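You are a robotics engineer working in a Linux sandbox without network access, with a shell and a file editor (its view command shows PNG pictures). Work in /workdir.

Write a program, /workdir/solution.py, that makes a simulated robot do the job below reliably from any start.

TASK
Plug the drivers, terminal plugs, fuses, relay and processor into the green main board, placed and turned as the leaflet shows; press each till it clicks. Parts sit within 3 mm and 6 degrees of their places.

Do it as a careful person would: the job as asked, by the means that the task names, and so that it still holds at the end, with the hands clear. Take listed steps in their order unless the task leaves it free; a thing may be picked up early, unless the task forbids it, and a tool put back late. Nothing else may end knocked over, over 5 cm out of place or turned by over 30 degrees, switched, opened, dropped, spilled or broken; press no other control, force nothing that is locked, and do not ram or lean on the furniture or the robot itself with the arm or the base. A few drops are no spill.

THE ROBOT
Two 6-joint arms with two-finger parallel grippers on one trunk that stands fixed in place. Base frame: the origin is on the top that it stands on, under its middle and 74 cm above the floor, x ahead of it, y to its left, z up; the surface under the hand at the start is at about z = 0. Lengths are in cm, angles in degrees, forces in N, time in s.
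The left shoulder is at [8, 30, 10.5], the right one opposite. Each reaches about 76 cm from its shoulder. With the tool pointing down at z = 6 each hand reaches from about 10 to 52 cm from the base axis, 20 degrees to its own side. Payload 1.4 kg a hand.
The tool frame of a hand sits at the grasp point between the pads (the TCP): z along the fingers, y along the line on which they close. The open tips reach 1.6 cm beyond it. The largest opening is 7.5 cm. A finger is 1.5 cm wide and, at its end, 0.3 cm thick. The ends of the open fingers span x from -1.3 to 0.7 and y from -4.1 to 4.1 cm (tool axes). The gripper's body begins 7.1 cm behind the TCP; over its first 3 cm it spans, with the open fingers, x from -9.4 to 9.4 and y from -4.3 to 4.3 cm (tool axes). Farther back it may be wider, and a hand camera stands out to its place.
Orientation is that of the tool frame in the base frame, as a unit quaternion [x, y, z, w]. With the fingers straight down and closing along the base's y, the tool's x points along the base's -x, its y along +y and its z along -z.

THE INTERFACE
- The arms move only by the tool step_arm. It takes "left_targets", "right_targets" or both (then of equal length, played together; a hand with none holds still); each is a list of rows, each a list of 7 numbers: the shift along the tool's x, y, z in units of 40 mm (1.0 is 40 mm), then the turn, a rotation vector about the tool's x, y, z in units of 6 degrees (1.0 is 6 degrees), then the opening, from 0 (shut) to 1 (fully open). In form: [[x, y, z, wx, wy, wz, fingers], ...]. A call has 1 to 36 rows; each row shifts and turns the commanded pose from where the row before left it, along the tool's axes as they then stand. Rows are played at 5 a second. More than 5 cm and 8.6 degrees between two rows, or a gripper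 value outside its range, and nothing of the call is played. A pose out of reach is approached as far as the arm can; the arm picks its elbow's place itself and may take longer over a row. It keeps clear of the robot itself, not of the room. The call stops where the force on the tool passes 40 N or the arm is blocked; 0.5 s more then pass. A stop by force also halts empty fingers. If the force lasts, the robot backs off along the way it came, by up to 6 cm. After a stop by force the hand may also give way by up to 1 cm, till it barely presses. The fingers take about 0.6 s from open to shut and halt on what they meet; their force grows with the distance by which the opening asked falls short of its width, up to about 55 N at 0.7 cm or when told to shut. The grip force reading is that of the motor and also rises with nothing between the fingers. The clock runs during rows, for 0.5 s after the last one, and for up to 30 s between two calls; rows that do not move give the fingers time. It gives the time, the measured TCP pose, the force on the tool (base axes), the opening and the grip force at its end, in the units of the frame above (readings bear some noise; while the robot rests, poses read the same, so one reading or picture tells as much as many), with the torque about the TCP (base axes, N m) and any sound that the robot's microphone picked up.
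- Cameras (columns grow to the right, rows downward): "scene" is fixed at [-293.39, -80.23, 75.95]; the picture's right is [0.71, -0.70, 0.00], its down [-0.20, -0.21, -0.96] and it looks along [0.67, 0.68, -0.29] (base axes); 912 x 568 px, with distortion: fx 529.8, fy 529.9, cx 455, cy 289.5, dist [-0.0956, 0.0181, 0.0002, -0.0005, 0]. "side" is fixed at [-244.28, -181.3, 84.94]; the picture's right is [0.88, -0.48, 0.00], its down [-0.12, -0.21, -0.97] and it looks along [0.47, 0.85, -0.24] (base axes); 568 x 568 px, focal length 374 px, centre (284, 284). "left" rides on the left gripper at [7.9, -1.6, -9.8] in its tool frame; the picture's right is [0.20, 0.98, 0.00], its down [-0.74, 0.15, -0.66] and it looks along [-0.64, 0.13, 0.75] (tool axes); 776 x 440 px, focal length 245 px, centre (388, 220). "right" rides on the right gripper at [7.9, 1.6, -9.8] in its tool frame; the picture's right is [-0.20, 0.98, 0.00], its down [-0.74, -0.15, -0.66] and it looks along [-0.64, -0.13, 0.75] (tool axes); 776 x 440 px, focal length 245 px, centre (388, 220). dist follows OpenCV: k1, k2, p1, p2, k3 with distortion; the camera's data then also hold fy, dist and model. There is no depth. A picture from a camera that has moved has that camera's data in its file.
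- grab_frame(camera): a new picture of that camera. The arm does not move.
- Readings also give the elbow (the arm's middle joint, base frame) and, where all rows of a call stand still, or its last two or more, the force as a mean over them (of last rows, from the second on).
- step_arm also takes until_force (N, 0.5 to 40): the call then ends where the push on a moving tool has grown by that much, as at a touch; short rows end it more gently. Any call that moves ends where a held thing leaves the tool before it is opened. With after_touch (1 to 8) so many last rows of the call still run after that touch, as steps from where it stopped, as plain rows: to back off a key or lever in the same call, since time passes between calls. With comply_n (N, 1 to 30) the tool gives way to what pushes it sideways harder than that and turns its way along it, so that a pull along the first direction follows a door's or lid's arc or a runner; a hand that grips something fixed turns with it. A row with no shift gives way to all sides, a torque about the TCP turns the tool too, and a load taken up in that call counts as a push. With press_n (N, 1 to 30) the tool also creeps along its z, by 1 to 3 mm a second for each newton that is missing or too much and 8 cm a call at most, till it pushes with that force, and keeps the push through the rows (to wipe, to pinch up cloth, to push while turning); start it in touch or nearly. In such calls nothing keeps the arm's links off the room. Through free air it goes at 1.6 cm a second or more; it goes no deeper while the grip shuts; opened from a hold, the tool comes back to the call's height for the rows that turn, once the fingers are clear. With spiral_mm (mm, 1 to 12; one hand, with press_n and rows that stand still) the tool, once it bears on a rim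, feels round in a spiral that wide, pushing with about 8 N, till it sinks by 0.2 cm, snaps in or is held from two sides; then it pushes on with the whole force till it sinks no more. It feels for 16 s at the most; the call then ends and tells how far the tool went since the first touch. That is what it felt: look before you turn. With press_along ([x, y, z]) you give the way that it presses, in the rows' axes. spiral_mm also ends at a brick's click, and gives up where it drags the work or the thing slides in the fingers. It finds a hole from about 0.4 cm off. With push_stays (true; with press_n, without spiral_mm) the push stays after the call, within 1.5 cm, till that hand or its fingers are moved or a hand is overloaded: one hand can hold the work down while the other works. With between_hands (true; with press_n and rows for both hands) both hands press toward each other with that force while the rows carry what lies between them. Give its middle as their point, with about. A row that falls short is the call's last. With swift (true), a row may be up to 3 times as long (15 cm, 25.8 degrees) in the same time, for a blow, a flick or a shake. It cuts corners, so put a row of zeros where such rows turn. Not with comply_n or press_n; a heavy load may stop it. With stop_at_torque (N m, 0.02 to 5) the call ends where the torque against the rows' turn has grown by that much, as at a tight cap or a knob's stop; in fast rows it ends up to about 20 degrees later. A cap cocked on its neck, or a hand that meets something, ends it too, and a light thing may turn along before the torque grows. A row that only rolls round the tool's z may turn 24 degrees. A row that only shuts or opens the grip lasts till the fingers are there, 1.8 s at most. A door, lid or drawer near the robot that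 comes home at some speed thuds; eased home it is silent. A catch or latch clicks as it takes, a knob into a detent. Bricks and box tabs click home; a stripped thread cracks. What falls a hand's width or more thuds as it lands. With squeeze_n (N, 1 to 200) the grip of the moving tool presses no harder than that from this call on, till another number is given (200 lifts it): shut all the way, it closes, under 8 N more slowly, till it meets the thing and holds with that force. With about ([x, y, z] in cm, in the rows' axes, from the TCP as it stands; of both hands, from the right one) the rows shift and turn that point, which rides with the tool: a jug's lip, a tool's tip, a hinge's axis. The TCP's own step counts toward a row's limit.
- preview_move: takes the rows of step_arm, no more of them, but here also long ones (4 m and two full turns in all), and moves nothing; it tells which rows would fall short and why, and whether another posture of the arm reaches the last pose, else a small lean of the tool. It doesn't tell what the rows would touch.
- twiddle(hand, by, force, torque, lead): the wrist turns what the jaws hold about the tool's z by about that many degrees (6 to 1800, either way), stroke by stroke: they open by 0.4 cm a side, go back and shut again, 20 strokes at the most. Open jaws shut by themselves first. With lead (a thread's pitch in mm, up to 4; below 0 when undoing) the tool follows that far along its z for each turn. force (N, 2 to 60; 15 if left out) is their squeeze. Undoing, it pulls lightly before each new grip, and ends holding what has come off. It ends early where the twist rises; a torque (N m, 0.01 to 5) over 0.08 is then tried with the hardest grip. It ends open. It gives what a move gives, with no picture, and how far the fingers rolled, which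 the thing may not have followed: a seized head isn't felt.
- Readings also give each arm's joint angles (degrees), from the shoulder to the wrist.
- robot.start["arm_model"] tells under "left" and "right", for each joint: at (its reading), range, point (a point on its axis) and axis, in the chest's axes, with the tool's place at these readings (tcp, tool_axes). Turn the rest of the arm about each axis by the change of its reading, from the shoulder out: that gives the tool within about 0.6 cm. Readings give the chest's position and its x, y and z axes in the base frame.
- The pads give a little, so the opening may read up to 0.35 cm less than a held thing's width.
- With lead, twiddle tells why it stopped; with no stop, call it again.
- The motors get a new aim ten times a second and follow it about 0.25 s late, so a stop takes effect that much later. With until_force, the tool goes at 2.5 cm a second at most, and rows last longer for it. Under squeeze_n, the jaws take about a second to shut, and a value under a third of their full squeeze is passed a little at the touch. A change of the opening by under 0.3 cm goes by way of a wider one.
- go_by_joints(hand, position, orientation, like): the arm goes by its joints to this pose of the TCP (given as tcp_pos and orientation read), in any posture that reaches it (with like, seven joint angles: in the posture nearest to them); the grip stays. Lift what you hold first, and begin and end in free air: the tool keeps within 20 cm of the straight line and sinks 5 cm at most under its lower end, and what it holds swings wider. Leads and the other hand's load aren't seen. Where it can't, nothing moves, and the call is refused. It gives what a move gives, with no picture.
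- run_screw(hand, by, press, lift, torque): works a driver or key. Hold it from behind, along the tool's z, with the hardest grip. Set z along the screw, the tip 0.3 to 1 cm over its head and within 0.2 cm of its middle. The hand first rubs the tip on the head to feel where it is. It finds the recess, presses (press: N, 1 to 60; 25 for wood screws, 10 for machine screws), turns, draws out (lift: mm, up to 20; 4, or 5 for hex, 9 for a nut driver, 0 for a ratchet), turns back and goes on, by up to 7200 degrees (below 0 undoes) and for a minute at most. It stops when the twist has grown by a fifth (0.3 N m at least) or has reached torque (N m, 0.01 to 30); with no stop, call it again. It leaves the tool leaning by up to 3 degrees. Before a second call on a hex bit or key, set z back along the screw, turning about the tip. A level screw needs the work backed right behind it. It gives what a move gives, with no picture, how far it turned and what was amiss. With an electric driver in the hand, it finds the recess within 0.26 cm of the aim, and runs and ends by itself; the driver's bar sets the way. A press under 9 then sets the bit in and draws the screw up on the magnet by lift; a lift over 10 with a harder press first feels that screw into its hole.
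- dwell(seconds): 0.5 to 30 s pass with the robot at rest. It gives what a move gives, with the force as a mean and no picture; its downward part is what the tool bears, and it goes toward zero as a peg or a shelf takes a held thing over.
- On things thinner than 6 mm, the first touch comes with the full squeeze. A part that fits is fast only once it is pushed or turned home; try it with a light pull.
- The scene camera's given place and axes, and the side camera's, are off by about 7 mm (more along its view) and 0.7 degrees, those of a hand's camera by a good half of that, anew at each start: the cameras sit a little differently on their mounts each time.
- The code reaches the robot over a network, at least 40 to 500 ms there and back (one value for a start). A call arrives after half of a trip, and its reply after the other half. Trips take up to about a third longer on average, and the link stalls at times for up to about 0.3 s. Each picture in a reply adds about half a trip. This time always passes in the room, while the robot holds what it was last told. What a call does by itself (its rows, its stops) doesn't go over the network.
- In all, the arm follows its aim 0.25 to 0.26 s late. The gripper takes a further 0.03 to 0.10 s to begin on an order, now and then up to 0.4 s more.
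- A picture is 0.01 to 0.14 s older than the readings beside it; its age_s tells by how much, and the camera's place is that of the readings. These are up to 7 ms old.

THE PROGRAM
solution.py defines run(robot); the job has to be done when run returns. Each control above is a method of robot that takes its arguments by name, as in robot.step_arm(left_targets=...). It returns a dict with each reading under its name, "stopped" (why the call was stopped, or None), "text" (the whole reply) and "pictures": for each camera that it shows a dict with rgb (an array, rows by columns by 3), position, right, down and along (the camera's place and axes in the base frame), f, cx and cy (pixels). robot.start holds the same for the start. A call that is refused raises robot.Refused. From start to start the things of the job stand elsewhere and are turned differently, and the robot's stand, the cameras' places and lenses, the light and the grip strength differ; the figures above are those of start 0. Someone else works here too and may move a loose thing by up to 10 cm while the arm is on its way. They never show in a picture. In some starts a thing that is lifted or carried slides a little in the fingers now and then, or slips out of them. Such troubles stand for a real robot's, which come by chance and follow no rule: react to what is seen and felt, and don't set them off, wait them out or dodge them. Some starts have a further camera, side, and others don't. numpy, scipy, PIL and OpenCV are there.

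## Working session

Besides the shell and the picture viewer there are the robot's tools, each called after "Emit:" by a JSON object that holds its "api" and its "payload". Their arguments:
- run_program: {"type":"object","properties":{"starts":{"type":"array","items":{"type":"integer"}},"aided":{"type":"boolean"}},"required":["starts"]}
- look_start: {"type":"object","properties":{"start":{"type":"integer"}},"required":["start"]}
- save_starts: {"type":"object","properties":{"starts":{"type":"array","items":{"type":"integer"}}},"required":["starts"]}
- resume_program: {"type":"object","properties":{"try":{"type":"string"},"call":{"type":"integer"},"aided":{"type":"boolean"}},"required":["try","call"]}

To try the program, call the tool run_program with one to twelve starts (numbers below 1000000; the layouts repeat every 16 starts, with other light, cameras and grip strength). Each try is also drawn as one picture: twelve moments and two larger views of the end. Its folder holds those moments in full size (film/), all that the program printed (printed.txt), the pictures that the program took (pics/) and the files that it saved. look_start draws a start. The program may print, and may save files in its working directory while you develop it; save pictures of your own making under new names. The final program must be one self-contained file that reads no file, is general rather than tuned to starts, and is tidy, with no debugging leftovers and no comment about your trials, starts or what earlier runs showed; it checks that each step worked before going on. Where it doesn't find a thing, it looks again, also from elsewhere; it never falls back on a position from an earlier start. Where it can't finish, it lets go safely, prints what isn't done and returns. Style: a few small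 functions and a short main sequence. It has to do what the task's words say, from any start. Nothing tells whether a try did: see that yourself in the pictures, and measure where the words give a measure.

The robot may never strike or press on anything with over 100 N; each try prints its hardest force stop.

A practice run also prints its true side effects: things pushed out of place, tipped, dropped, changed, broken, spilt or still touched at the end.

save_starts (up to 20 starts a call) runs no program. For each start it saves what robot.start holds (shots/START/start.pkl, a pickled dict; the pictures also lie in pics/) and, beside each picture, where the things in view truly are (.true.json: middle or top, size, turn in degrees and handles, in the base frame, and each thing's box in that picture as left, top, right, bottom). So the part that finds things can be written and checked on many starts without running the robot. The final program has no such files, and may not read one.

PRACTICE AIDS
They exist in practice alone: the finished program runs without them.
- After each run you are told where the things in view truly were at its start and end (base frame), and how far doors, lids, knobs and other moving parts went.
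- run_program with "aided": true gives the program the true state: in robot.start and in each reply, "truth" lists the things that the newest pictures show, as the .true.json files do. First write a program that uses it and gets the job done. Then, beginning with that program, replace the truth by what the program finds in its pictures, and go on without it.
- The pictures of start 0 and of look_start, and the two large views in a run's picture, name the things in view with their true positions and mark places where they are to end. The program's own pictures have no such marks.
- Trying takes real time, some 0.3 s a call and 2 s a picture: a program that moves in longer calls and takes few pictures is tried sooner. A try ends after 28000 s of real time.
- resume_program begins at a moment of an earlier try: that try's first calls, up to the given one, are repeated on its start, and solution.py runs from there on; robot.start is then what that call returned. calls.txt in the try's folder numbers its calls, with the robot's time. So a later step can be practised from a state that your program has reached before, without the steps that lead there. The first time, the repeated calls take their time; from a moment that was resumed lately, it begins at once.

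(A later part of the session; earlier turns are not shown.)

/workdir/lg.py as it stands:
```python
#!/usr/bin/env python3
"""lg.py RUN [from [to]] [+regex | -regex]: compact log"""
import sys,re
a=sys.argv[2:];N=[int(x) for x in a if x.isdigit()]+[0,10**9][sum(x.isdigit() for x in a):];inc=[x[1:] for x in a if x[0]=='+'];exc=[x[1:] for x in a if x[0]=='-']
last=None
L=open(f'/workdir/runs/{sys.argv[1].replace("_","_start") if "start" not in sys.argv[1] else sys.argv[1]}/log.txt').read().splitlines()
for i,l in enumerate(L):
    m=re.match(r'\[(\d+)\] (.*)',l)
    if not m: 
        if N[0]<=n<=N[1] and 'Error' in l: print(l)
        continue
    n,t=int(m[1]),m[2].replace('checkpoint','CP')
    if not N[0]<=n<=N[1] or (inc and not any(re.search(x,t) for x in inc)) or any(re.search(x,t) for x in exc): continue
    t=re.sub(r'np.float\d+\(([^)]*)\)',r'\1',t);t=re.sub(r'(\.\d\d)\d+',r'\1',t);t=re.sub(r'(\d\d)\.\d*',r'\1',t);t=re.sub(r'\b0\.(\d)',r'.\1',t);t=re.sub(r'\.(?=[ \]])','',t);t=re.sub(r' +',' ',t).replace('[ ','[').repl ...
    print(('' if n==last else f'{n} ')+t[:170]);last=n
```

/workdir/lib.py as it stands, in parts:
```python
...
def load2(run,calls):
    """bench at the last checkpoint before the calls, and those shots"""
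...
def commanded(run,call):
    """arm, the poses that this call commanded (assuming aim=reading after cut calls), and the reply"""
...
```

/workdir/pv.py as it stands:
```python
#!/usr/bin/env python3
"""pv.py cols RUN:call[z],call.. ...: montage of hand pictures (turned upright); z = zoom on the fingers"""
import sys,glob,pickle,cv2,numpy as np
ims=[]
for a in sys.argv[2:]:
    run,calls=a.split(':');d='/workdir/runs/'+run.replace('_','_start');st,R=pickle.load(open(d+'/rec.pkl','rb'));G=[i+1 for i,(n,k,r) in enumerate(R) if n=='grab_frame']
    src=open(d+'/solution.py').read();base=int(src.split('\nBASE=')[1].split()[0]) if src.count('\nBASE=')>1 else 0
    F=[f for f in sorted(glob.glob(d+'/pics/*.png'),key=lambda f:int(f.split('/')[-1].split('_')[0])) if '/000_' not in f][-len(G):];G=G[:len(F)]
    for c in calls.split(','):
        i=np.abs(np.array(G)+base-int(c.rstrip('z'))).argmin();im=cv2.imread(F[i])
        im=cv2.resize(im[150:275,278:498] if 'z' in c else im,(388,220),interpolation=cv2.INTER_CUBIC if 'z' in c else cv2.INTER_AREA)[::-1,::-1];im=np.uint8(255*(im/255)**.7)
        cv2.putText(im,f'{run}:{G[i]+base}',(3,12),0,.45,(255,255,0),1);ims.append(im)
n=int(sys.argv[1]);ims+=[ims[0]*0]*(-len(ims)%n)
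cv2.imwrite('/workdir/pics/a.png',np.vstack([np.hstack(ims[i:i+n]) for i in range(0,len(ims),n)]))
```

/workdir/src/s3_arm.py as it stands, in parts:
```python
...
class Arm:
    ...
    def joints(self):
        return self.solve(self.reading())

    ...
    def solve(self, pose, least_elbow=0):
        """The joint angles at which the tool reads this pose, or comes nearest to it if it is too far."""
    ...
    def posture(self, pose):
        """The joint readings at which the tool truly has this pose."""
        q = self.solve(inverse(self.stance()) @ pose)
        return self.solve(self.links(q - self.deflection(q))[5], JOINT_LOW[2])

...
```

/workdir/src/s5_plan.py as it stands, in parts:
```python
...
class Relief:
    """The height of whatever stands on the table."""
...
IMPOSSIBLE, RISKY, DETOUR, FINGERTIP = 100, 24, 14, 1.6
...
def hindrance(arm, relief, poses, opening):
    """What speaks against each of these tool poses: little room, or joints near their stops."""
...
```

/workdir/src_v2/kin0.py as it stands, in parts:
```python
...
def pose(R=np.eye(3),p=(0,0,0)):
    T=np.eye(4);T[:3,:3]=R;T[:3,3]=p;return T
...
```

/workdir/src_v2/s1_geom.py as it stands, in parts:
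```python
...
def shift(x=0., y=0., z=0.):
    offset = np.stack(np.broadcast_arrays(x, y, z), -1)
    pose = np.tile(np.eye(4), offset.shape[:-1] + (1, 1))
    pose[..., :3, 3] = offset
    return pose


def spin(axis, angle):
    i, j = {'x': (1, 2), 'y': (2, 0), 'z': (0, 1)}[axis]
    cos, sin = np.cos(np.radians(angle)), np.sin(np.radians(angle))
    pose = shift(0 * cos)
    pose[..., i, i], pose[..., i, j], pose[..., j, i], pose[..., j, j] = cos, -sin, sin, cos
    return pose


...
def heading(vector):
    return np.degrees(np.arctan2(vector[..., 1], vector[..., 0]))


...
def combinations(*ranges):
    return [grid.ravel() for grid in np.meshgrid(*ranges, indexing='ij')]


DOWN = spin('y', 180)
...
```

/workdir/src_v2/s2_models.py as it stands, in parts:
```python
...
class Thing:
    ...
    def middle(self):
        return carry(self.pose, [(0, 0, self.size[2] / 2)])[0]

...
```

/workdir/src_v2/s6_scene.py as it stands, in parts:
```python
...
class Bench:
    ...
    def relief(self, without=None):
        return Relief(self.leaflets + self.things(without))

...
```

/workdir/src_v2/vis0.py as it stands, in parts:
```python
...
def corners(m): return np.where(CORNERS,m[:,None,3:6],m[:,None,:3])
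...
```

Emit:
{"api": "run_program", "payload": {"starts": [0,10,7,2,15,5,12,11], "aided": true}}

```text
start 0: the program ran to its end; ended at 348 s after 130 calls; force stops 0; side effects: none; picture: runs/029_start0/film.png
truly, at the start (base frame, cm): green main board middle [39.7, 21.1, 1.4], turned 133.0 degrees; motor driver middle [43.5, 45.5, 1.2], turned -7.0 degrees; motor driver middle [54.9, 29.8, 1.2], turned -103.0 degrees; motor driver middle [45.9, 34.3, 1.2], turned -149.0 degrees; motor driver middle [75.9, 38.9, 1.2], turned -29.0 degrees; motor driver middle [73.5, 32.0, 1.2], turned 137.0 degrees; motor driver middle [71.1, 40.8, 1.1], turned 171.0 degrees; terminal plug middle [16.5, -5.5, 1.3], turned 104.0 degrees; terminal plug middle [60.2, 14.3, 0.7], turned -49.0 degrees; plug-in fuse middle [55.5, 11.6, 0.4], turned 167.0 degrees; plug-in fuse middle [66.2, 35.2, 1.8], turned -55.0 degrees; power relay middle [15.8, 10.0, 2.6], turned 153.0 degrees; processor module middle [12.0, 14.4, 1.0], turned -156.0 degrees; drive unit parts board middle [59.2, 39.1, 1.0], turned -135.0 degrees; drive unit parts board middle [23.1, 3.0, 1.0], turned -135.0 degrees; drive unit leaflet middle [62.1, -2.1, 13.3], turned -133.0 degrees
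truly, at the end (base frame, cm): green main board middle [39.6, 21.0, 1.4], turned 133.0 degrees; motor driver middle [43.5, 45.5, 1.2], turned -7.0 degrees; motor driver middle [54.9, 29.8, 1.2], turned -103.0 degrees; motor driver middle [45.9, 34.3, 1.2], turned -149.0 degrees; motor driver middle [40.8, 19.1, 3.2], turned 133.0 degrees; terminal plug middle [16.5, -5.5, 1.3], turned 104.0 degrees; terminal plug middle [60.2, 14.3, 0.7], turned -49.0 degrees; plug-in fuse middle [55.5, 11.6, 0.4], turned 167.0 degrees; plug-in fuse middle [66.2, 35.2, 1.8], turned -55.0 degrees; power relay middle [15.8, 10.0, 2.6], turned 153.0 degrees; processor module middle [12.0, 14.4, 1.0], turned -156.0 degrees; drive unit parts board middle [59.2, 39.1, 1.0], turned -135.0 degrees; drive unit parts board middle [23.1, 3.0, 1.0], turned -135.0 degrees; drive unit leaflet middle [62.1, -2.1, 13.3], turned -133.0 degrees; brown mailer left outer wall middle [37.7, 21.0, -33.8], turned to -0.0 degrees (shut 90.0, open 0.0); brown mailer left inner wall middle [32.9, 25.7, -33.8], turned to 0.0 degrees (shut 90.0, open 0.0)
truly, parts that move: brown mailer left inner wall turns from 90 (shut) to 0 (open) degrees: 0 at the start, 0 to 0 on the way, 0 at the end; brown mailer left outer wall turns from 90 (shut) to 0 (open) degrees: -0 at the start, -0 to -0 on the way, -0 at the end; brown mailer front wall turns from 90 (shut) to 0 (open) degrees: 0 at the start, 0 to 0 on the way, 0 at the end; brown mailer lid turns from 90 (shut) to 0 (open) degrees: -0 at the start, -0 to -0 on the way, -0 at the end; brown mailer left lid wing turns from 90 (shut) to 0 (open) degrees: 0 at the start, 0 to 0 on the way, 0 at the end
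left [('plug', 57), ('plug', 21), ('plug', 24), ('plug', 38), ('plug', 31), ('plug', 29), ('red driver', 50), ('red driver', 41), ('blue driver', 41), ('yellow fuse', 54), ('orange fuse', 61), ('relay', 23), ('processor', 17), ('blue driver', 29)] empty 14
real 655 s, cpu 160 s

start 10: the program ran to its end; ended at 854 s after 288 calls; force stops 1, the hardest at 40 N; side effects: none; picture: runs/029_start10/film.png
truly, at the start (base frame, cm): green main board middle [32.6, 28.3, 1.4], turned -52.0 degrees; motor driver middle [48.9, 15.3, 1.2], turned 156.0 degrees; motor driver middle [71.9, 27.8, 1.2], turned 118.0 degrees; motor driver middle [54.7, 56.0, 1.2], turned 90.0 degrees; motor driver middle [53.1, 40.2, 2.2], turned -75.0 degrees; motor driver middle [50.6, 30.3, 1.1], turned -19.0 degrees; motor driver middle [49.1, 52.6, 1.2], turned 118.0 degrees; terminal plug middle [15.9, 9.7, 2.3], turned -32.0 degrees; terminal plug middle [30.1, 9.1, 1.3], turned -146.0 degrees; terminal plug middle [55.1, 13.4, 1.3], turned 128.0 degrees; terminal plug middle [11.7, -3.1, 1.3], turned -70.0 degrees; terminal plug middle [41.4, -1.6, 1.3], turned 1.0 degrees; terminal plug middle [47.2, 9.0, 1.3], turned 108.0 degrees; plug-in fuse middle [75.5, 30.2, 0.4], turned 16.0 degrees; plug-in fuse middle [63.4, 30.9, 1.4], turned 89.0 degrees; power relay middle [26.3, -4.1, 2.6], turned -1.0 degrees
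truly, at the end (base frame, cm): green main board middle [32.6, 28.3, 1.4], turned -52.0 degrees; motor driver middle [48.9, 15.3, 1.2], turned 156.0 degrees; motor driver middle [37.9, 3.9, 1.2], turned 150.0 degrees; motor driver middle [54.7, 56.0, 1.2], turned 90.0 degrees; motor driver middle [46.0, 41.6, 2.2], turned -85.0 degrees; motor driver middle [48.1, 53.6, 1.2], turned 114.0 degrees; terminal plug middle [15.9, 9.7, 2.3], turned -32.0 degrees; terminal plug middle [30.1, 9.1, 1.3], turned -146.0 degrees; terminal plug middle [53.0, 11.8, 0.7], turned 127.0 degrees; terminal plug middle [11.7, -3.1, 1.3], turned -70.0 degrees; terminal plug middle [41.4, -1.6, 1.3], turned 1.0 degrees; terminal plug middle [44.3, 7.6, 0.7], turned 131.0 degrees; plug-in fuse middle [76.1, 29.6, 0.4], turned -1.0 degrees; plug-in fuse middle [54.1, 30.5, 1.4], turned 82.0 degrees; power relay middle [26.3, -4.1, 2.6], turned -1.0 degrees; processor module middle [32.4, -10.5, 1.1], turned -18.0 degrees
TimeoutError: dev limit
real 1302 s, cpu 395 s

start 7: the program ran to its end; ended at 210 s after 71 calls; force stops 1, the hardest at 40 N; side effects: none; picture: runs/029_start7/film.png
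truly, at the start (base frame, cm): green main board middle [29.2, 30.2, 1.4], turned 137.0 degrees; motor driver middle [72.3, 28.4, 1.2], turned 3.0 degrees; motor driver middle [51.7, 48.6, 2.2], turned -168.0 degrees; motor driver middle [66.3, 32.3, 2.2], turned -149.0 degrees; motor driver middle [55.2, 19.2, 1.2], turned -169.0 degrees; motor driver middle [44.1, 40.4, 1.2], turned 73.0 degrees; motor driver middle [49.9, 33.5, 1.2], turned -127.0 degrees; terminal plug middle [41.7, 1.0, 1.3], turned 29.0 degrees; terminal plug middle [35.0, -2.8, 2.3], turned -166.0 degrees; terminal plug middle [30.1, -1.5, 2.3], turned -47.0 degrees; terminal plug middle [42.5, -3.3, 1.3], turned -147.0 degrees; terminal plug middle [13.2, -2.1, 1.3], turned 91.0 degrees; plug-in fuse middle [66.1, 25.8, 0.9], turned 171.0 degrees; plug-in fuse middle [71.2, 48.6, 0.4], turned 148.0 degrees; power relay middle [11.7, 14.2, 1.6], turned 110.0 degrees; processor module middle [44.6, 8.6, 1.0], turned -150.0 degrees
truly, at the end (base frame, cm): green main board middle [29.2, 30.2, 1.4], turned 137.0 degrees; motor driver middle [72.3, 28.4, 1.2], turned 3.0 degrees; motor driver middle [51.7, 48.6, 2.2], turned -168.0 degrees; motor driver middle [66.3, 32.3, 2.2], turned -149.0 degrees; motor driver middle [55.2, 19.2, 1.2], turned -169.0 degrees; motor driver middle [44.1, 40.4, 1.2], turned 73.0 degrees; motor driver middle [49.9, 33.5, 1.2], turned -127.0 degrees; terminal plug middle [41.7, 1.0, 1.3], turned 29.0 degrees; terminal plug middle [14.3, 3.5, 2.3], turned -16.0 degrees; terminal plug middle [35.0, -2.8, 2.3], turned -166.0 degrees; terminal plug middle [30.1, -1.5, 2.3], turned -47.0 degrees; terminal plug middle [42.5, -3.3, 1.3], turned -147.0 degrees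; terminal plug middle [13.2, -2.1, 1.3], turned 91.0 degrees; plug-in fuse middle [66.1, 25.8, 0.9], turned 171.0 degrees; plug-in fuse middle [36.6, 44.7, 0.4], turned 44.0 degrees; power relay middle [11.7, 14.2, 1.6], turned 110.0 degrees
left [('plug', 45), ('plug', 48), ('plug', 32), ('plug', 27), ('plug', 43), ('plug', 39), ('red driver', 49), ('red driver', 65), ('red driver', 48), ('blue driver', 42), ('blue driver', 38), ('blue driver', 58), ('yellow fuse', 58), ('relay', 16), ('processor', 43), ('orange fuse', 33)] empty 16
real 511 s, cpu 126 s

start 2: the program ran to its end; ended at 213 s after 83 calls; force stops 0; side effects: none; picture: runs/029_start2/film.png
truly, at the start (base frame, cm): green main board middle [41.0, 21.5, 1.4], turned -136.0 degrees; motor driver middle [50.9, 13.6, 1.2], turned 143.0 degrees; motor driver middle [64.5, 19.1, 1.2], turned 67.0 degrees; motor driver middle [73.9, 29.6, 1.2], turned 25.0 degrees; motor driver middle [51.9, 48.3, 2.2], turned 155.0 degrees; motor driver middle [39.2, 43.1, 1.2], turned 113.0 degrees; terminal plug middle [45.5, 0.4, 1.3], turned -145.0 degrees; terminal plug middle [49.1, 2.8, 1.3], turned -20.0 degrees; terminal plug middle [34.6, 39.7, 1.3], turned -110.0 degrees; plug-in fuse middle [70.9, 40.3, 0.4], turned -32.0 degrees; plug-in fuse middle [58.3, 19.1, 0.4], turned -20.0 degrees; processor module middle [29.2, 33.9, 1.0], turned 100.0 degrees; drive unit parts board middle [59.2, 38.2, 1.0], turned -134.0 degrees; drive unit parts board middle [28.0, -2.0, 1.0], turned -134.0 degrees; drive unit leaflet middle [60.4, -4.1, 13.3], turned -136.0 degrees
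truly, at the end (base frame, cm): green main board middle [41.0, 21.5, 1.4], turned -136.0 degrees; motor driver middle [50.9, 13.6, 1.2], turned 143.0 degrees; motor driver middle [64.5, 19.1, 1.2], turned 67.0 degrees; motor driver middle [51.9, 48.3, 2.2], turned 155.0 degrees; terminal plug middle [45.5, 0.4, 1.3], turned -145.0 degrees; terminal plug middle [49.1, 2.8, 1.3], turned -20.0 degrees; terminal plug middle [27.9, -0.2, 2.3], turned 136.0 degrees; plug-in fuse middle [77.8, 35.0, 0.4], turned -33.0 degrees; plug-in fuse middle [58.3, 19.1, 0.4], turned -20.0 degrees; drive unit parts board middle [59.2, 38.2, 1.0], turned -134.0 degrees; drive unit parts board middle [28.0, -2.0, 1.0], turned -134.0 degrees; drive unit leaflet middle [60.4, -4.1, 13.3], turned -136.0 degrees
truly, parts that move: brown mailer left inner wall turns from 90 (shut) to 0 (open) degrees: 0 at the start, 0 to 0 on the way, 0 at the end; brown mailer left outer wall turns from 90 (shut) to 0 (open) degrees: -0 at the start, -0 to -0 on the way, -0 at the end; brown mailer tuck flap turns from 90 (shut) to 0 (open) degrees: -0 at the start, -0 to -0 on the way, -0 at the end; brown mailer lid turns from 90 (shut) to 0 (open) degrees: -0 at the start, -0 to -0 on the way, -0 at the end; brown mailer back wall turns from 90 (shut) to 0 (open) degrees: -0 at the start, -0 to -0 on the way, -0 at the end; brown mailer front wall turns from 90 (shut) to 0 (open) degrees: 0 at the start, 0 to 0 on the way, 0 at the end
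left [('plug', 22), ('plug', 51), ('plug', 16), ('plug', 49), ('plug', 30), ('plug', 37), ('red driver', 47), ('red driver', 59), ('red driver', 49), ('blue driver', 35), ('blue driver', 59), ('orange fuse', 53), ('relay', 37), ('processor', 23)] empty 15
real 525 s, cpu 123 s

start 15: the program ran to its end; ended at 200 s after 67 calls; force stops 0; side effects: none; picture: runs/029_start15/film.png
truly, at the start (base frame, cm): green main board middle [31.3, 30.6, 1.4], turned 121.0 degrees; motor driver middle [51.3, 17.8, 1.2], turned 58.0 degrees; motor driver middle [64.7, 46.2, 1.1], turned 57.0 degrees; motor driver middle [46.5, 42.0, 2.2], turned 19.0 degrees; motor driver middle [59.0, 13.4, 1.2], turned 34.0 degrees; motor driver middle [62.3, 35.9, 2.1], turned 10.0 degrees; motor driver middle [57.7, 54.3, 1.2], turned 136.0 degrees; terminal plug middle [48.6, 12.4, 1.3], turned -18.0 degrees; terminal plug middle [29.7, -1.2, 2.3], turned -156.0 degrees; terminal plug middle [13.0, 17.4, 1.3], turned -9.0 degrees; terminal plug middle [42.4, 3.9, 1.3], turned -155.0 degrees; plug-in fuse middle [52.6, 12.3, 0.4], turned -163.0 degrees; plug-in fuse middle [73.5, 31.7, 0.4], turned 25.0 degrees; power relay middle [34.8, -11.5, 1.4], turned 58.0 degrees; processor module middle [21.9, 15.1, 2.1], turned -76.0 degrees; drive unit parts board middle [58.4, 39.4, 1.0], turned -137.0 degrees
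truly, at the end (base frame, cm): green main board middle [31.3, 30.6, 1.4], turned 121.0 degrees; motor driver middle [51.3, 17.8, 1.2], turned 58.0 degrees; motor driver middle [64.7, 46.2, 1.1], turned 57.0 degrees; motor driver middle [46.5, 42.0, 2.2], turned 19.0 degrees; motor driver middle [59.0, 13.4, 1.2], turned 34.0 degrees; motor driver middle [62.3, 35.9, 2.1], turned 10.0 degrees; motor driver middle [57.7, 54.3, 1.2], turned 136.0 degrees; terminal plug middle [48.6, 12.4, 1.3], turned -18.0 degrees; terminal plug middle [29.7, -1.2, 2.3], turned -156.0 degrees; terminal plug middle [13.0, 17.4, 1.3], turned -9.0 degrees; terminal plug middle [42.4, 3.9, 1.3], turned -155.0 degrees; terminal plug middle [22.6, 6.5, 2.3], turned -13.0 degrees; terminal plug middle [9.9, 1.3, 1.3], turned -61.0 degrees; plug-in fuse middle [52.6, 12.3, 0.4], turned -163.0 degrees; plug-in fuse middle [39.9, 47.2, 0.4], turned -45.0 degrees; power relay middle [34.8, -11.5, 1.4], turned 58.0 degrees
left [('plug', 45), ('plug', 29), ('plug', 14), ('plug', 46), ('plug', 39), ('plug', 29), ('red driver', 47), ('red driver', 56), ('red driver', 61), ('blue driver', 56), ('blue driver', 42), ('blue driver', 58), ('yellow fuse', 50), ('relay', 50), ('processor', 22), ('orange fuse', 38)] empty 16
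real 507 s, cpu 119 s

start 5: the program ran to its end; ended at 228 s after 92 calls; force stops 0; side effects: none; picture: runs/029_start5/film.png
truly, at the start (base frame, cm): green main board middle [31.6, 23.5, 1.4], turned -135.0 degrees; motor driver middle [59.7, 48.2, 1.2], turned 25.0 degrees; motor driver middle [58.3, 33.0, 2.2], turned -134.0 degrees; motor driver middle [45.3, 19.9, 1.2], turned 102.0 degrees; motor driver middle [50.2, 13.6, 1.2], turned -166.0 degrees; motor driver middle [43.1, 53.9, 1.2], turned -43.0 degrees; terminal plug middle [35.7, 2.3, 1.3], turned 107.0 degrees; plug-in fuse middle [70.0, 39.8, 0.4], turned 36.0 degrees; plug-in fuse middle [57.4, 24.6, 0.8], turned 71.0 degrees; power relay middle [13.4, -9.1, 1.6], turned 75.0 degrees; processor module middle [40.4, 10.2, 1.0], turned -173.0 degrees; drive unit parts board middle [51.4, 39.4, 1.0], turned -130.0 degrees; drive unit parts board middle [16.1, 3.0, 1.0], turned -135.0 degrees; drive unit leaflet middle [55.9, -2.2, 13.3], turned -137.0 degrees
truly, at the end (base frame, cm): green main board middle [31.6, 23.5, 1.4], turned -135.0 degrees; motor driver middle [59.7, 48.2, 1.2], turned 25.0 degrees; motor driver middle [58.3, 33.0, 2.2], turned -134.0 degrees; motor driver middle [45.3, 19.9, 1.2], turned 102.0 degrees; motor driver middle [50.2, 13.6, 1.2], turned -166.0 degrees; motor driver middle [21.0, 30.1, 1.2], turned -53.0 degrees; motor driver middle [43.1, 53.9, 1.2], turned -43.0 degrees; terminal plug middle [23.1, 1.8, 2.3], turned 128.0 degrees; terminal plug middle [43.5, 27.2, 3.2], turned -135.0 degrees; terminal plug middle [22.9, 9.8, 1.7], turned -127.0 degrees; terminal plug middle [35.7, 2.3, 1.3], turned 107.0 degrees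; plug-in fuse middle [37.6, 50.3, 0.4], turned -42.0 degrees; plug-in fuse middle [57.4, 24.6, 0.8], turned 71.0 degrees; power relay middle [13.4, -9.1, 1.6], turned 75.0 degrees; processor module middle [40.4, 10.2, 1.0], turned -173.0 degrees; drive unit parts board middle [51.4, 39.4, 1.0], turned -130.0 degrees
left [('plug', 27), ('plug', 33), ('plug', 19), ('plug', 33), ('plug', 41), ('red driver', 48), ('red driver', 57), ('red driver', 53), ('blue driver', 15), ('blue driver', 41), ('blue driver', 45), ('orange fuse', 52), ('relay', 40), ('processor', 40), ('yellow fuse', 37)] empty 15
real 534 s, cpu 119 s

start 12: the program ran to its end; ended at 744 s after 263 calls; force stops 0; side effects: none; picture: runs/029_start12/film.png
truly, at the start (base frame, cm): green main board middle [32.1, -36.4, 1.4], turned 52.0 degrees; motor driver middle [45.3, -14.8, 1.2], turned 123.0 degrees; terminal plug middle [59.5, -27.3, 1.3], turned -32.0 degrees; terminal plug middle [39.9, -58.0, 1.3], turned -32.0 degrees; terminal plug middle [53.2, -22.5, 1.3], turned 134.0 degrees; terminal plug middle [50.1, -19.0, 1.3], turned -5.0 degrees; terminal plug middle [69.8, -50.3, 1.3], turned -134.0 degrees; power relay middle [64.2, -53.9, 1.6], turned -93.0 degrees; processor module middle [43.8, -62.7, 1.0], turned 47.0 degrees; drive unit parts board middle [53.5, -44.5, 1.0], turned -43.0 degrees; drive unit parts board middle [17.5, -11.5, 1.0], turned -45.0 degrees
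truly, at the end (base frame, cm): green main board middle [32.1, -36.4, 1.4], turned 52.0 degrees; motor driver middle [27.8, -41.4, 3.2], turned -128.0 degrees; motor driver middle [45.3, -14.8, 1.2], turned 123.0 degrees; terminal plug middle [59.5, -27.3, 1.3], turned -32.0 degrees; terminal plug middle [53.2, -22.5, 1.3], turned 134.0 degrees; terminal plug middle [50.1, -19.0, 1.3], turned -5.0 degrees; terminal plug middle [37.7, -56.5, 0.7], turned -64.0 degrees; power relay middle [37.3, -11.6, 1.6], turned -76.0 degrees; processor module middle [43.8, -62.7, 1.0], turned 47.0 degrees; drive unit parts board middle [53.5, -44.5, 1.0], turned -43.0 degrees; drive unit parts board middle [17.5, -11.5, 1.0], turned -45.0 degrees; brown mailer left inner wall middle [30.8, -37.8, -33.8], turned to 0.0 degrees (shut 90.0, open 0.0)
truly, parts that move: brown mailer left inner wall turns from 90 (shut) to 0 (open) degrees: 0 at the start, 0 to 0 on the way, 0 at the end; brown mailer left outer wall turns from 90 (shut) to 0 (open) degrees: -0 at the start, -0 to -0 on the way, -0 at the end; brown mailer lid turns from 90 (shut) to 0 (open) degrees: -0 at the start, -0 to -0 on the way, -0 at the end
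left [('plug', 52), ('plug', 47), ('plug', 44), ('red driver', 13), ('blue driver', 33), ('blue driver', 41), ('blue driver', 24), ('yellow fuse', 34), ('orange fuse', 26), ('plug', 42), ('processor', 49), ('relay', 36), ('plug', 40)] empty 13
real 1070 s, cpu 249 s

start 11: the program ran to its end; ended at 172 s after 58 calls; force stops 0; side effects: none; picture: runs/029_start11/film.png
truly, at the start (base frame, cm): green main board middle [25.5, -39.1, 1.4], turned 64.0 degrees; motor driver middle [16.5, -27.9, 1.2], turned -67.0 degrees; motor driver middle [30.7, -4.2, 1.2], turned -165.0 degrees; motor driver middle [33.6, -13.8, 1.2], turned 97.0 degrees; motor driver middle [10.4, 0.8, 1.2], turned 120.0 degrees; terminal plug middle [51.8, -22.7, 1.3], turned -12.0 degrees; terminal plug middle [62.5, -47.5, 2.3], turned 62.0 degrees; terminal plug middle [58.7, -60.3, 0.7], turned 38.0 degrees; terminal plug middle [47.7, -58.9, 2.3], turned 170.0 degrees; terminal plug middle [47.9, -17.7, 1.3], turned 17.0 degrees; terminal plug middle [45.0, -23.9, 1.3], turned 8.0 degrees; plug-in fuse middle [36.3, -2.9, 0.4], turned -25.0 degrees; power relay middle [60.3, -32.2, 1.4], turned 151.0 degrees; processor module middle [65.1, -54.5, 1.0], turned 41.0 degrees; drive unit parts board middle [53.3, -48.1, 1.0], turned -39.0 degrees; drive unit parts board middle [17.5, -11.5, 1.0], turned -45.0 degrees
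truly, at the end (base frame, cm): green main board middle [25.5, -39.1, 1.4], turned 64.0 degrees; motor driver middle [47.6, -31.7, 1.2], turned 151.0 degrees; motor driver middle [30.7, -4.2, 1.2], turned -165.0 degrees; motor driver middle [33.6, -13.8, 1.2], turned 97.0 degrees; motor driver middle [10.4, 0.8, 1.2], turned 120.0 degrees; terminal plug middle [51.8, -22.7, 1.3], turned -12.0 degrees; terminal plug middle [62.5, -47.5, 2.3], turned 62.0 degrees; terminal plug middle [58.7, -60.3, 0.7], turned 38.0 degrees; terminal plug middle [47.7, -58.9, 2.3], turned 170.0 degrees; terminal plug middle [47.9, -17.7, 1.3], turned 17.0 degrees; terminal plug middle [45.0, -23.9, 1.3], turned 8.0 degrees; plug-in fuse middle [36.3, -2.9, 0.4], turned -25.0 degrees; power relay middle [60.3, -32.2, 1.4], turned 151.0 degrees; processor module middle [65.1, -54.5, 1.0], turned 41.0 degrees; drive unit parts board middle [53.3, -48.1, 1.0], turned -39.0 degrees; drive unit leaflet middle [58.9, -8.5, 13.3], turned -44.0 degrees
left [('plug', 60), ('plug', 46), ('plug', 39), ('plug', 43), ('plug', 59), ('plug', 50), ('red driver', 19), ('red driver', 35), ('blue driver', 32), ('blue driver', 31), ('blue driver', 32), ('yellow fuse', 25), ('orange fuse', 40), ('relay', 54), ('processor', 64), ('red driver', 41)] empty 16
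real 475 s, cpu 108 s
```

```bash
cd /workdir; ./lg.py 029_10 36 999 -stock -upset -sight -press -hold -check -CP '-^grip' -calib | cut -c1-150 | head -120
```

```text
37 leaflet .4 [75 6.5 0 0 0 -138]
TARGET yellow fuse at [77 30 .52] r 72 up [.02 1 .05] yaw 15 sh .93 cv .64 | d [.08 -.14 .12] tilt 87/90 dyaw -1
41 drag 32 beyond -.7 height .46 [-5 66 49 15 86 75] [.26 .97 0]
43 last look [.73 -.4 -.25 -.21 .25 -2.41] red driver at [74 27 1.11] r 69 up [-.1 -.21 .97] yaw 112 sh .35 cv .30 | d [.96 -.15 -.09] tilt 13/0 dyaw 
45 at grip [-.1 .02 -.1 -.22 .07 -.05]
48 rest 10 up [0 .8 .6] [40 4.88] [25 37 78 70 79 83]
55 laid red driver at [40 5.72 1.69] r 42 up [0 .8 .6] yaw 150 sh .00 cv .00 | d [.94 1.84 .49] tilt 53/0 dyaw -0
TARGET yellow fuse at [76 30 .38] r 71 up [0 -1 -0] yaw -164 sh .63 cv .88 | d [-.76 .09 -.02] tilt 90/90 dyaw -1
84 leaflet .3 [75 6.5 0 0 0 -138]
drag 11 beyond 2.93 height 2.39 [0 74 32 22 105 89] [-1 0 0]
87 last look [-.67 .92 .79 .01 .01 -.27] yellow fuse at [76 31 2.42] r 71 up [-.95 -.3 -.12] yaw -174 sh -.69 cv -.84 | d [-.62 .9 1.76] tilt 97/90 dy
90 dragged [-6.27 .08 -2.31 .33 3.2 -.09]
91 TARGET yellow fuse at [74 30 1.63] r 69 up [-.95 -.3 -.12] yaw -173 sh .00 cv .40 | d [-2.69 -.11 .98] tilt 97/90 dyaw -10
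96 drag 15 beyond 1.68 height .51 [-1 78 22 33 74 -92] [-1 0 0]
99 last look [-.56 -.58 .49 -.43 .68 9.31] yellow fuse at [77 29 1.41] r 71 up [0 -1 -0] yaw -155 sh .83 cv -.73 | d [-.17 -.64 .75] tilt 90/90 dyaw 9
102 dragged [-1.81 -.32 9.13 2.18 -16 -1.66]
103 TARGET yellow fuse at [74 30 .92] r 69 up [-.02 -1 -0] yaw -164 sh .00 cv 1.22 | d [-2.68 -.03 .27] tilt 90/90 dyaw -1
107 drag 27 beyond .89 height .46 [2 77 23 27 106 40] [-1 0 0]
109 last look [.05 -.53 -.92 .25 .61 -.68] yellow fuse at [77 29 -.55] r 72 up [.01 -1 -.01] yaw -165 sh .72 cv .72 | d [.15 -.71 -1.22] tilt 90/90 dy
112 dragged [-2.57 1.04 8.31 -4.98 -15 3.88]
113 TARGET yellow fuse at [74 30 .38] r 69 up [0 -1 0] yaw -164 sh .00 cv 1.19 | d [-2.73 -.16 -.27] tilt 90/90 dyaw -0
119 drag 36 beyond .88 height .46 [0 78 22 36 105 99] [-1 0 0]
122 last look [1.18 .26 .68 0 0 0] yellow fuse at [79 30 1.06] r 73 up [0 1 -0] yaw 15 sh .00 cv .00 | d [1.51 .01 .39] tilt 90/90 dyaw -1
126 dragged [-1.82 -.3 11 -.68 -20 -.47]
127 TARGET yellow fuse at [75 30 .38] r 69 up [0 1 -0] yaw 15 sh .00 cv 1.20 | d [-2.13 -.23 -.28] tilt 90/90 dyaw -1
131 drag 28 beyond .03 height .46 [4 70 39 28 93 -99] [-.97 -.26 0]
134 last look [.46 .09 .43 -.57 -.65 -1.47] yellow fuse at [77 30 .83] r 72 up [-.01 -1 .01] yaw -166 sh .67 cv 1.09 | d [.33 -.12 .16] tilt 89/90 dya
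137 dragged [-5.33 -.7 -.98 .18 .07 .71]
138 TARGET yellow fuse at [74 29 .38] r 69 up [0 -1 0] yaw -164 sh .00 cv 1.17 | d [-1.85 -.59 -.27] tilt 90/90 dyaw 7
143 drag 33 beyond .04 height .46 [1 70 35 28 105 59] [-.97 -.26 0]
146 last look [-.31 .69 .52 0 0 -.01] yellow fuse at [76 30 .9] r 70 up [0 1 -0] yaw 10 sh -.46 cv -1.10 | d [-.07 .61 .24] tilt 90/90 dyaw 0
149 dragged [-5.17 -.8 -.48 -.39 -.05 .7]
150 TARGET yellow fuse at [74 29 .38] r 68 up [0 1 0] yaw 10 sh .00 cv 1.20 | d [-3.63 -.59 -.27] tilt 90/90 dyaw 7
155 drag 44 beyond .04 height .46 [4 78 22 34 93 -69] [-1 0 0]
158 last look [.22 .62 -.45 .46 .33 2.87] yellow fuse at [78 30 -.08] r 72 up [.01 -1 -.01] yaw -175 sh .24 cv -.95 | d [.41 .39 -.75] tilt 90/90 dyaw
161 dragged [-1.45 -.15 9.74 -.29 -17 -.86]
162 TARGET yellow fuse at [75 29 .38] r 69 up [0 -1 0] yaw -178 sh .00 cv 1.22 | d [-2.63 -.22 -.28] tilt 90/90 dyaw -0
167 drag 37 beyond 2.67 height 2.9 [-5 77 29 20 55 -105] [-1 0 0]
170 last look [1.22 .25 -.13 -.07 .53 -2.88] yellow fuse at [79 30 1.87] r 73 up [-.52 .11 -.85] yaw 156 sh .09 cv .31 | d [1.74 .32 1.2] tilt 148/90 
174 dragged [-4.05 -.44 7.97 2.54 -14 -1.03]
175 TARGET yellow fuse at [75 29 2.01] r 69 up [-.53 .12 -.84] yaw 159 sh .00 cv .38 | d [-2.22 .13 1.35] tilt 148/90 dyaw -23
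179 drag 53 beyond -.7 height .46 [3 73 28 29 107 30] [-1 0 0]
181 last look [-.59 1.14 .52 .03 0 -.32] yellow fuse at [76 30 .89] r 71 up [0 -1 -0] yaw -178 sh .23 cv -.81 | d [-.78 .92 .23] tilt 90/90 dyaw 0
184 dragged [-4.84 .5 1.62 -1.55 -4.17 1.65]
185 TARGET yellow fuse at [74 29 .38] r 69 up [0 -1 -0] yaw -177 sh .00 cv 1.13 | d [-2.93 -.22 -.27] tilt 90/90 dyaw 1
189 drag 58 beyond -.7 height .46 [1 74 29 35 105 79] [-1 0 0]
192 last look [.51 -.08 .39 .02 -.36 1.16] yellow fuse at [78 29 .77] r 73 up [-.01 -1 -0] yaw -177 sh .81 cv .99 | d [.92 -.32 .1] tilt 90/90 dyaw 1
195 dragged [-2.23 -.16 8.99 -1.97 -18 1.09]
196 TARGET yellow fuse at [75 29 .38] r 69 up [0 -1 -0] yaw -178 sh .00 cv 1.19 | d [-2.37 -.22 -.28] tilt 90/90 dyaw -0
200 drag 58 beyond .04 height .46 [5 74 31 35 92 -109] [-1 0 0]
201 SAYS stopped in row 8 (left hand): the arm was blocked; the commanded pose is now the measured one
SETBACK stopped in row 8 (left hand): the arm was blocked; the commanded pose is now the measured one
TARGET yellow fuse at [77 29 .38] r 72 up [0 -1 0] yaw -177 sh .86 cv 1.18 | d [-.19 -.38 -.29] tilt 90/90 dyaw 0
230 leaflet .34 [75 6 0 0 0 -140]
SETBACK the part is no longer where it was
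TARGET yellow fuse at [77 28 .35] r 72 up [-.12 .99 -.05] yaw 179 sh .92 cv .85 | d [.15 -.84 -.34] tilt 93/90 dyaw -3
234 drag 54 beyond -.7 height .46 [1 76 23 44 105 109] [-1 0 0]
237 last look [-.31 -.82 -1.44 -.8 .79 -1.24] yellow fuse at [77 28 -1.04] r 72 up [.01 -1 .01] yaw -178 sh .76 cv 1.02 | d [-.09 -.74 -1.72] tilt 89/
239 SAYS stopped in row 3 (left hand): the force on the tool passed its limit at 40 N (the readings are from after the stop); the commanded pose is no
SETBACK stopped in row 3 (left hand): the force on the tool passed its limit at 40 N (the readings are from after the stop); the commanded pose is now
TARGET yellow fuse at [77 29 .38] r 72 up [0 -1 0] yaw -177 sh .83 cv 1.21 | d [.26 .08 -.31] tilt 90/90 dyaw 1
247 drag 54 beyond -.7 height .54 [9 75 35 16 112 -67] [-1 0 0]
250 last look [-.33 -.18 -.26 .05 -.02 -.34] yellow fuse at [78 29 .69] r 72 up [.02 1 -.01] yaw 2 sh .65 cv .82 | d [.41 -.06 -0] tilt 91/90 dyaw -0
253 dragged [-5.56 .17 -.81 -.11 .47 -.45]
254 TARGET yellow fuse at [75 29 .95] r 70 up [.02 1 -.01] yaw 2 sh .00 cv 1.23 | d [-1.8 .12 .27] tilt 91/90 dyaw 0
259 drag 57 beyond -.7 height .46 [-2 76 23 31 88 27] [-1 0 0]
261 last look [.25 -.53 .05 .01 0 -.12] yellow fuse at [78 29 .43] r 72 up [0 1 -0] yaw 3 sh .57 cv -.85 | d [.6 -.41 -.26] tilt 90/90 dyaw 1
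265 dragged [-1.43 .21 10 -2.94 -17 2.28]
266 TARGET yellow fuse at [75 29 .38] r 69 up [0 1 -0] yaw 3 sh .00 cv 1.18 | d [-2.39 .12 -.29] tilt 90/90 dyaw 1
271 drag 65 beyond -.7 height .46 [-5 72 35 32 56 -106] [-1 0 0]
274 last look [.73 .09 .26 -.03 -.35 -.81] yellow fuse at [78 29 .64] r 73 up [-.01 -1 0] yaw -178 sh .87 cv .88 | d [1.11 .13 -.05] tilt 90/90 dyaw 0
277 dragged [-2.75 -.03 9.26 2.63 -17 -1.03]
278 TARGET yellow fuse at [75 29 .38] r 69 up [0 -1 0] yaw -177 sh .00 cv 1.21 | d [-2.75 .05 -.29] tilt 90/90 dyaw 3
283 drag 71 beyond -.7 height .46 [0 72 33 29 74 -72] [-1 0 0]
286 last look [.82 .37 .33 -.27 -.44 -.72] yellow fuse at [79 29 .72] r 73 up [-.01 -1 0] yaw 180 sh .84 cv .74 | d [1.2 .36 .02] tilt 90/90 dyaw -0
288 Traceback (most recent call last):
    if time.time()-T0>LIMIT: raise TimeoutError('dev limit')
TimeoutError: dev limit
```

```bash
cd /workdir && ./lg.py 029_2 36 999 -stock -upset -sight -press -hold -check -CP '-^grip' -calib | cut -c1-150
```

```text
41 leaflet .39 [60 -4 0 0 0 -136]
TARGET blue driver at [73 29 1.19] r 67 up [.31 -.04 .95] yaw 20 sh .78 cv .61 | d [-.42 .25 -.01] tilt 18/0 dyaw -4
47 last look [-.06 -.1 .37 -.01 -.23 -.21] blue driver at [73 29 1.46] r 67 up [0 0 1] yaw -155 sh .95 cv .54 | d [-.07 .15 .26] tilt 0/0 dyaw 1
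51 at grip [0 -.11 .22 -.1 .08 .16]
54 seat [15 344] True [28 10 118 30 137 66]
62 SAYS heard: snap
68 TARGET yellow fuse at [70 40 .45] r 65 up [.03 1 .03] yaw -34 sh .95 cv .86 | d [-.12 .43 .05] tilt 88/90 dyaw -1
72 drag 4.47 beyond 3.03 height .1 [-7 66 37 37 76 -66] [-.71 .71 0]
75 last look [.67 .08 .61 .06 -.02 .19] yellow fuse at [70 39 .99] r 65 up [0 -1 0] yaw -32 sh -2.31 cv -1.05 | d [.11 -.3 .59] tilt 90/90 dyaw 1
78 dragged [-3.29 3.59 .12 -.38 -.58 -.58]
79 TARGET yellow fuse at [68 41 .38] r 63 up [0 -1 0] yaw -32 sh .00 cv 1.09 | d [-2.51 1.56 -.02] tilt 90/90 dyaw 0
83 SETBACK the part is no longer where it was
```

```bash
cd /workdir && export OMP_NUM_THREADS=1 && python3 - <<'E'
from lib import *
for c in (98,100,101,102,135,136,137,251,252,253):
    a,P,r=commanded('029_10',c)
    print(c,len(P),a.solve(P[-1]),a.joints(),r['left_joint angles'],r['left_ft_force'])
E
./pv.py 2 029_10:99,134,250,130
```

```text
98 1 [ -0.73  74.24  23.22  34.01  74.17 -91.88] [ -0.72  77.58  20.53  36.74  74.11 -91.95] [-0.7, 77.5, 0.0, 20.6, 36.7, 74.2, -91.9] [9.5, -0.2, -2.2]
100 5 [ -0.72  77.7   22.    33.77  74.17 -91.88] [ -0.66  74.88  26.96  30.32  74.3  -91.88] [-0.7, 74.9, 0.0, 26.8, 30.5, 74.2, -92.0] [-5.6, -0.6, 0.2]
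101 8 [ -0.72  77.71  22.    33.78  74.17 -91.88] [ -0.88  76.46  23.93  32.58  74.2  -91.82] [-0.9, 76.7, 0.0, 23.5, 32.8, 74.2, -91.8] [8.3, -1.0, -0.8]
102 16 [ -0.62  57.65  66.1   15.98  74.09 -91.3 ] [ -0.56  53.08  63.59   1.01  73.99 -94.4 ] [-0.6, 53.1, 0.0, 63.5, 1.1, 73.9, -94.4] [-1.7, -0.4, 8.7]
135 5 [  4.06  72.53  32.39  31.62  92.68 -98.74] [  4.13  70.91  34.6   29.98  92.8  -98.42] [4.1, 70.8, 0.0, 34.8, 29.9, 92.8, -98.4] [6.2, -0.9, -0.2]
136 8 [  4.06  72.54  32.38  31.63  92.68 -98.74] [  4.11  72.38  32.71  31.35  92.58 -98.81] [4.1, 72.4, 0.0, 32.7, 31.4, 92.6, -98.8] [-0.9, 0.6, 0.0]
137 16 [  5.96  55.69  69.23  17.21  93.48 -96.74] [  5.44  55.2   69.4   12.22  94.35 -97.46] [5.4, 55.2, 0.0, 69.3, 12.4, 94.3, -97.5] [6.4, 1.5, -1.4]
251 5 [  8.94  73.09  38.45  14.49 112.14 -66.74] [  8.79  72.31  39.4   14.21 112.22 -67.07] [8.8, 72.2, 0.0, 39.7, 14.0, 112.1, -67.1] [-13.6, 2.5, 0.7]
252 8 [  8.94  73.1   38.44  14.5  112.15 -66.74] [  8.93  73.15  37.99  14.98 111.99 -66.8 ] [8.9, 73.1, 0.0, 38.0, 14.9, 112.0, -66.8] [-3.5, 0.1, 0.0]
253 16 [  9.87  57.56  73.65   0.24 112.23 -65.81] [  9.57  56.96  72.97  -3.24 112.21 -66.47] [9.6, 57.0, 0.0, 73.0, -3.4, 112.3, -66.5] [11.8, -1.6, -0.7]
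```

View /workdir/pics/a.png

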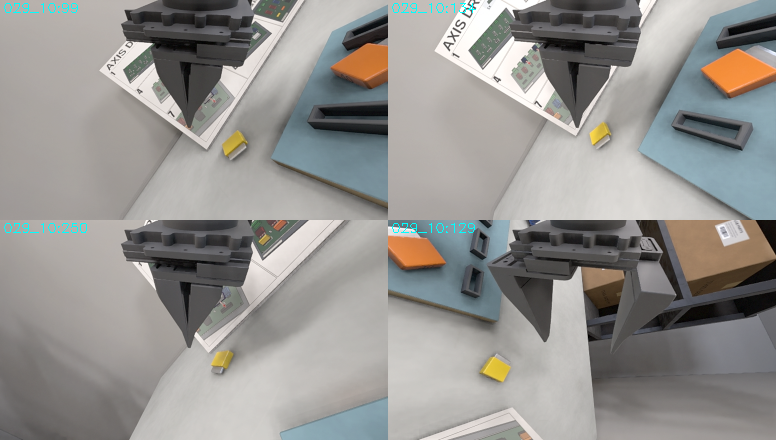

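```bash
cd /workdir && export OMP_NUM_THREADS=1 && python3 - <<'E'
from lib import *
a,P,r=commanded('029_10',102)
print(np.c_[a.solve(P),P[:,:3,3]]);print(r['text'])
a,P,r=commanded('029_10',103)
print(np.c_[a.solve(P),P[:,:3,3]][-1],a.joints())
a,P,r=commanded('029_10',101);print(r['t'])
E
```

```text
[[ -0.72  77.71  22.    33.78  74.17 -91.88  76.89  30.58   1.08]
 [ -0.55  79.29  22.    34.65  74.13 -91.94  76.35  30.36  -1.07]
 [ -0.55  79.79  22.    35.74  74.13 -91.74  75.89  30.36  -2.  ]
 [ -0.55  80.29  22.    36.82  74.14 -91.55  75.42  30.35  -2.91]
 [ -0.55  80.54  22.    37.36  74.14 -91.45  75.18  30.35  -3.37]
 [ -0.55  76.24  29.54  33.08  74.13 -91.43  75.11  30.35  -2.55]
 [ -0.56  73.08  35.86  30.    74.13 -91.42  74.61  30.35  -2.57]
 [ -0.56  70.6   40.81  27.62  74.13 -91.41  74.1   30.36  -2.58]
 [ -0.57  68.47  45.02  25.62  74.12 -91.39  73.59  30.36  -2.6 ]
 [ -0.58  66.57  48.76  23.87  74.12 -91.38  73.08  30.36  -2.61]
 [ -0.58  64.84  52.16  22.29  74.11 -91.36  72.57  30.36  -2.62]
 [ -0.59  63.24  55.29  20.85  74.11 -91.35  72.05  30.36  -2.64]
 [ -0.6   61.73  58.22  19.51  74.1  -91.34  71.53  30.36  -2.65]
 [ -0.61  60.31  60.98  18.26  74.1  -91.32  71.02  30.36  -2.66]
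 [ -0.61  58.95  63.6   17.09  74.09 -91.31  70.5   30.36  -2.68]
 [ -0.62  57.65  66.1   15.98  74.09 -91.3   69.98  30.37  -2.69]]
t: 312.8
left_tcp_pos: [75.62, 30.31, 9.6]
left_orientation: [0.668, 0.526, 0.297, 0.434]
left_ft_force: [-1.7, -0.4, 8.7]
left_ft_torque: [0.18, -0.2, -0.1]
left_grip_width: 0.02
left_finger_force: 42.6
left_joint angles: [-0.6, 53.1, 0.0, 63.5, 1.1, 73.9, -94.4]
left_elbow: [29.07, 30.41, 26.63]
right_tcp_pos: [26.15, -24.69, 11.75]
right_orientation: [-0.001, 1.0, -0.001, -0.019]
right_ft_force: [0.7, 0.1, -0.5]
right_ft_torque: [-0.02, 0.03, -0.01]
right_grip_width: 7.51
right_finger_force: 0.1
right_joint angles: [12.0, -2.5, 0.0, 109.2, 75.5, 89.7, 11.9]
right_elbow: [6.79, -29.83, 36.85]
left joints allow a turn about the tool's z of: [20.0, -210.0]
chest position: [-0.0, -0.02, 10.5]
chest axes: [[1.0, 0.0, 0.0002], [0.0, 1.0, 0.0001], [-0.0002, -0.0001, 1.0]]
[ -0.58  51.26  57.72   8.7   73.98 -94.41  75.64  30.33  13.61] [ -0.55  51.67  58.31   8.21  74.04 -94.29]
309.1
```

```bash
cd /workdir && export OMP_NUM_THREADS=1 && python3 - <<'E'
from lib import *
b,_=load2('029_10',[131]);a=b.arm;a.mishaps=[]
p=[p for p in b.loose if 'yellow' in p.kind][0];p.pose[:2,3]+=np.array([77.2,30.1])-p.middle[:2]
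print([ (t.kind,t.pose[:2,3],heading(t.pose[:3,0])) for t in b.trays+b.leaflets]);print(a.errors)
print(b.leaflets[0].corners.reshape(-1,3)[np.argsort(-b.leaflets[0].corners.reshape(-1,3)[:,1])[:40:4]])
for name,rel in(('bare',Relief([])),('real',b.relief(p))):
  for beyond in (0,1,2,3,4):
    tilt,lean,roll=combinations(np.arange(-70,-30,1.5),np.arange(-45,46,5),np.arange(-130,131,5))
    S=shift(*(p.middle*[1,1,0]+[beyond,0,.5]))@spin('y',tilt)@spin('x',lean)@spin('z',roll)@DOWN@shift(z=-FINGERTIP)
    c=hindrance(a,rel,S,0.);ok=c<100
    if ok.any():
        q=a.posture(S[ok]);i=q[:,2].argmax();print(name,beyond,ok.sum(),q[i],tilt[ok][i],lean[ok][i],roll[ok][i],c[ok][i])
E
```

```text
[('tray B', array([25.98,  0.96]), np.float64(-136.00036957298985)), ('tray A', array([59.6 , 37.02]), np.float64(-133.93568633009787)), ('leaflet', array([75. ,  6.5]), np.float64(-138.00000000000003))]
[-0.   -0.72  0.31 -4.46  0.26  1.79  0.    0.02 -0.01  0.02  0.05 -0.01 -0.45  0.18 -0.43 -0.   -0.04  0.01  0.    0.   -0.07  0.25 -0.61  0.  ]
[[157.34  64.5    0.  ]
 [ 84.08  27.8    0.5 ]
 [ 84.42  27.43   1.5 ]
 [ 84.75  27.05   0.  ]
 [ 85.09  26.68   0.  ]
 [ 85.42  26.31   4.5 ]
 [ 85.75  25.94   5.5 ]
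 [ 86.09  25.57   0.  ]
 [ 86.42  25.2    7.5 ]
 [ 86.76  24.82   0.  ]]
bare 0 2045 [  1.13  61.54  67.33  -7.02  80.59 -91.01] -62.5 -10 -90 2.3586700038083395
bare 1 1448 [  1.11  64.09  62.17  -4.42  80.58 -91.02] -62.5 -10 -90 2.3586700038083395
bare 2 947 [  1.09  66.91  56.44  -1.53  80.56 -91.03] -62.5 -10 -90 2.3586700038083395
bare 3 525 [  1.07  70.16  49.86   1.8   80.54 -91.04] -62.5 -10 -90 2.3586700038083395
bare 4 207 [  1.05  74.11  41.82   5.87  80.53 -91.04] -62.5 -10 -90 2.3586700038083395
real 0 742 [  2.77  63.43  58.01   6.42  86.89 -90.01] -56.5 -5 -90 4.0
real 1 407 [  0.39  65.45  54.28   6.86 104.99  83.62] -58.0 15 85 3.7537811838781012
real 2 282 [  2.54  68.86  49.36   2.76 111.96  59.66] -64.0 20 60 4.0
real 3 119 [  0.92  71.93  43.11   5.57 105.5   58.85] -64.0 15 60 4.0
real 4 44 [  0.42  76.63  33.71  13.21 105.04  78.63] -61.0 15 80 4.0
```

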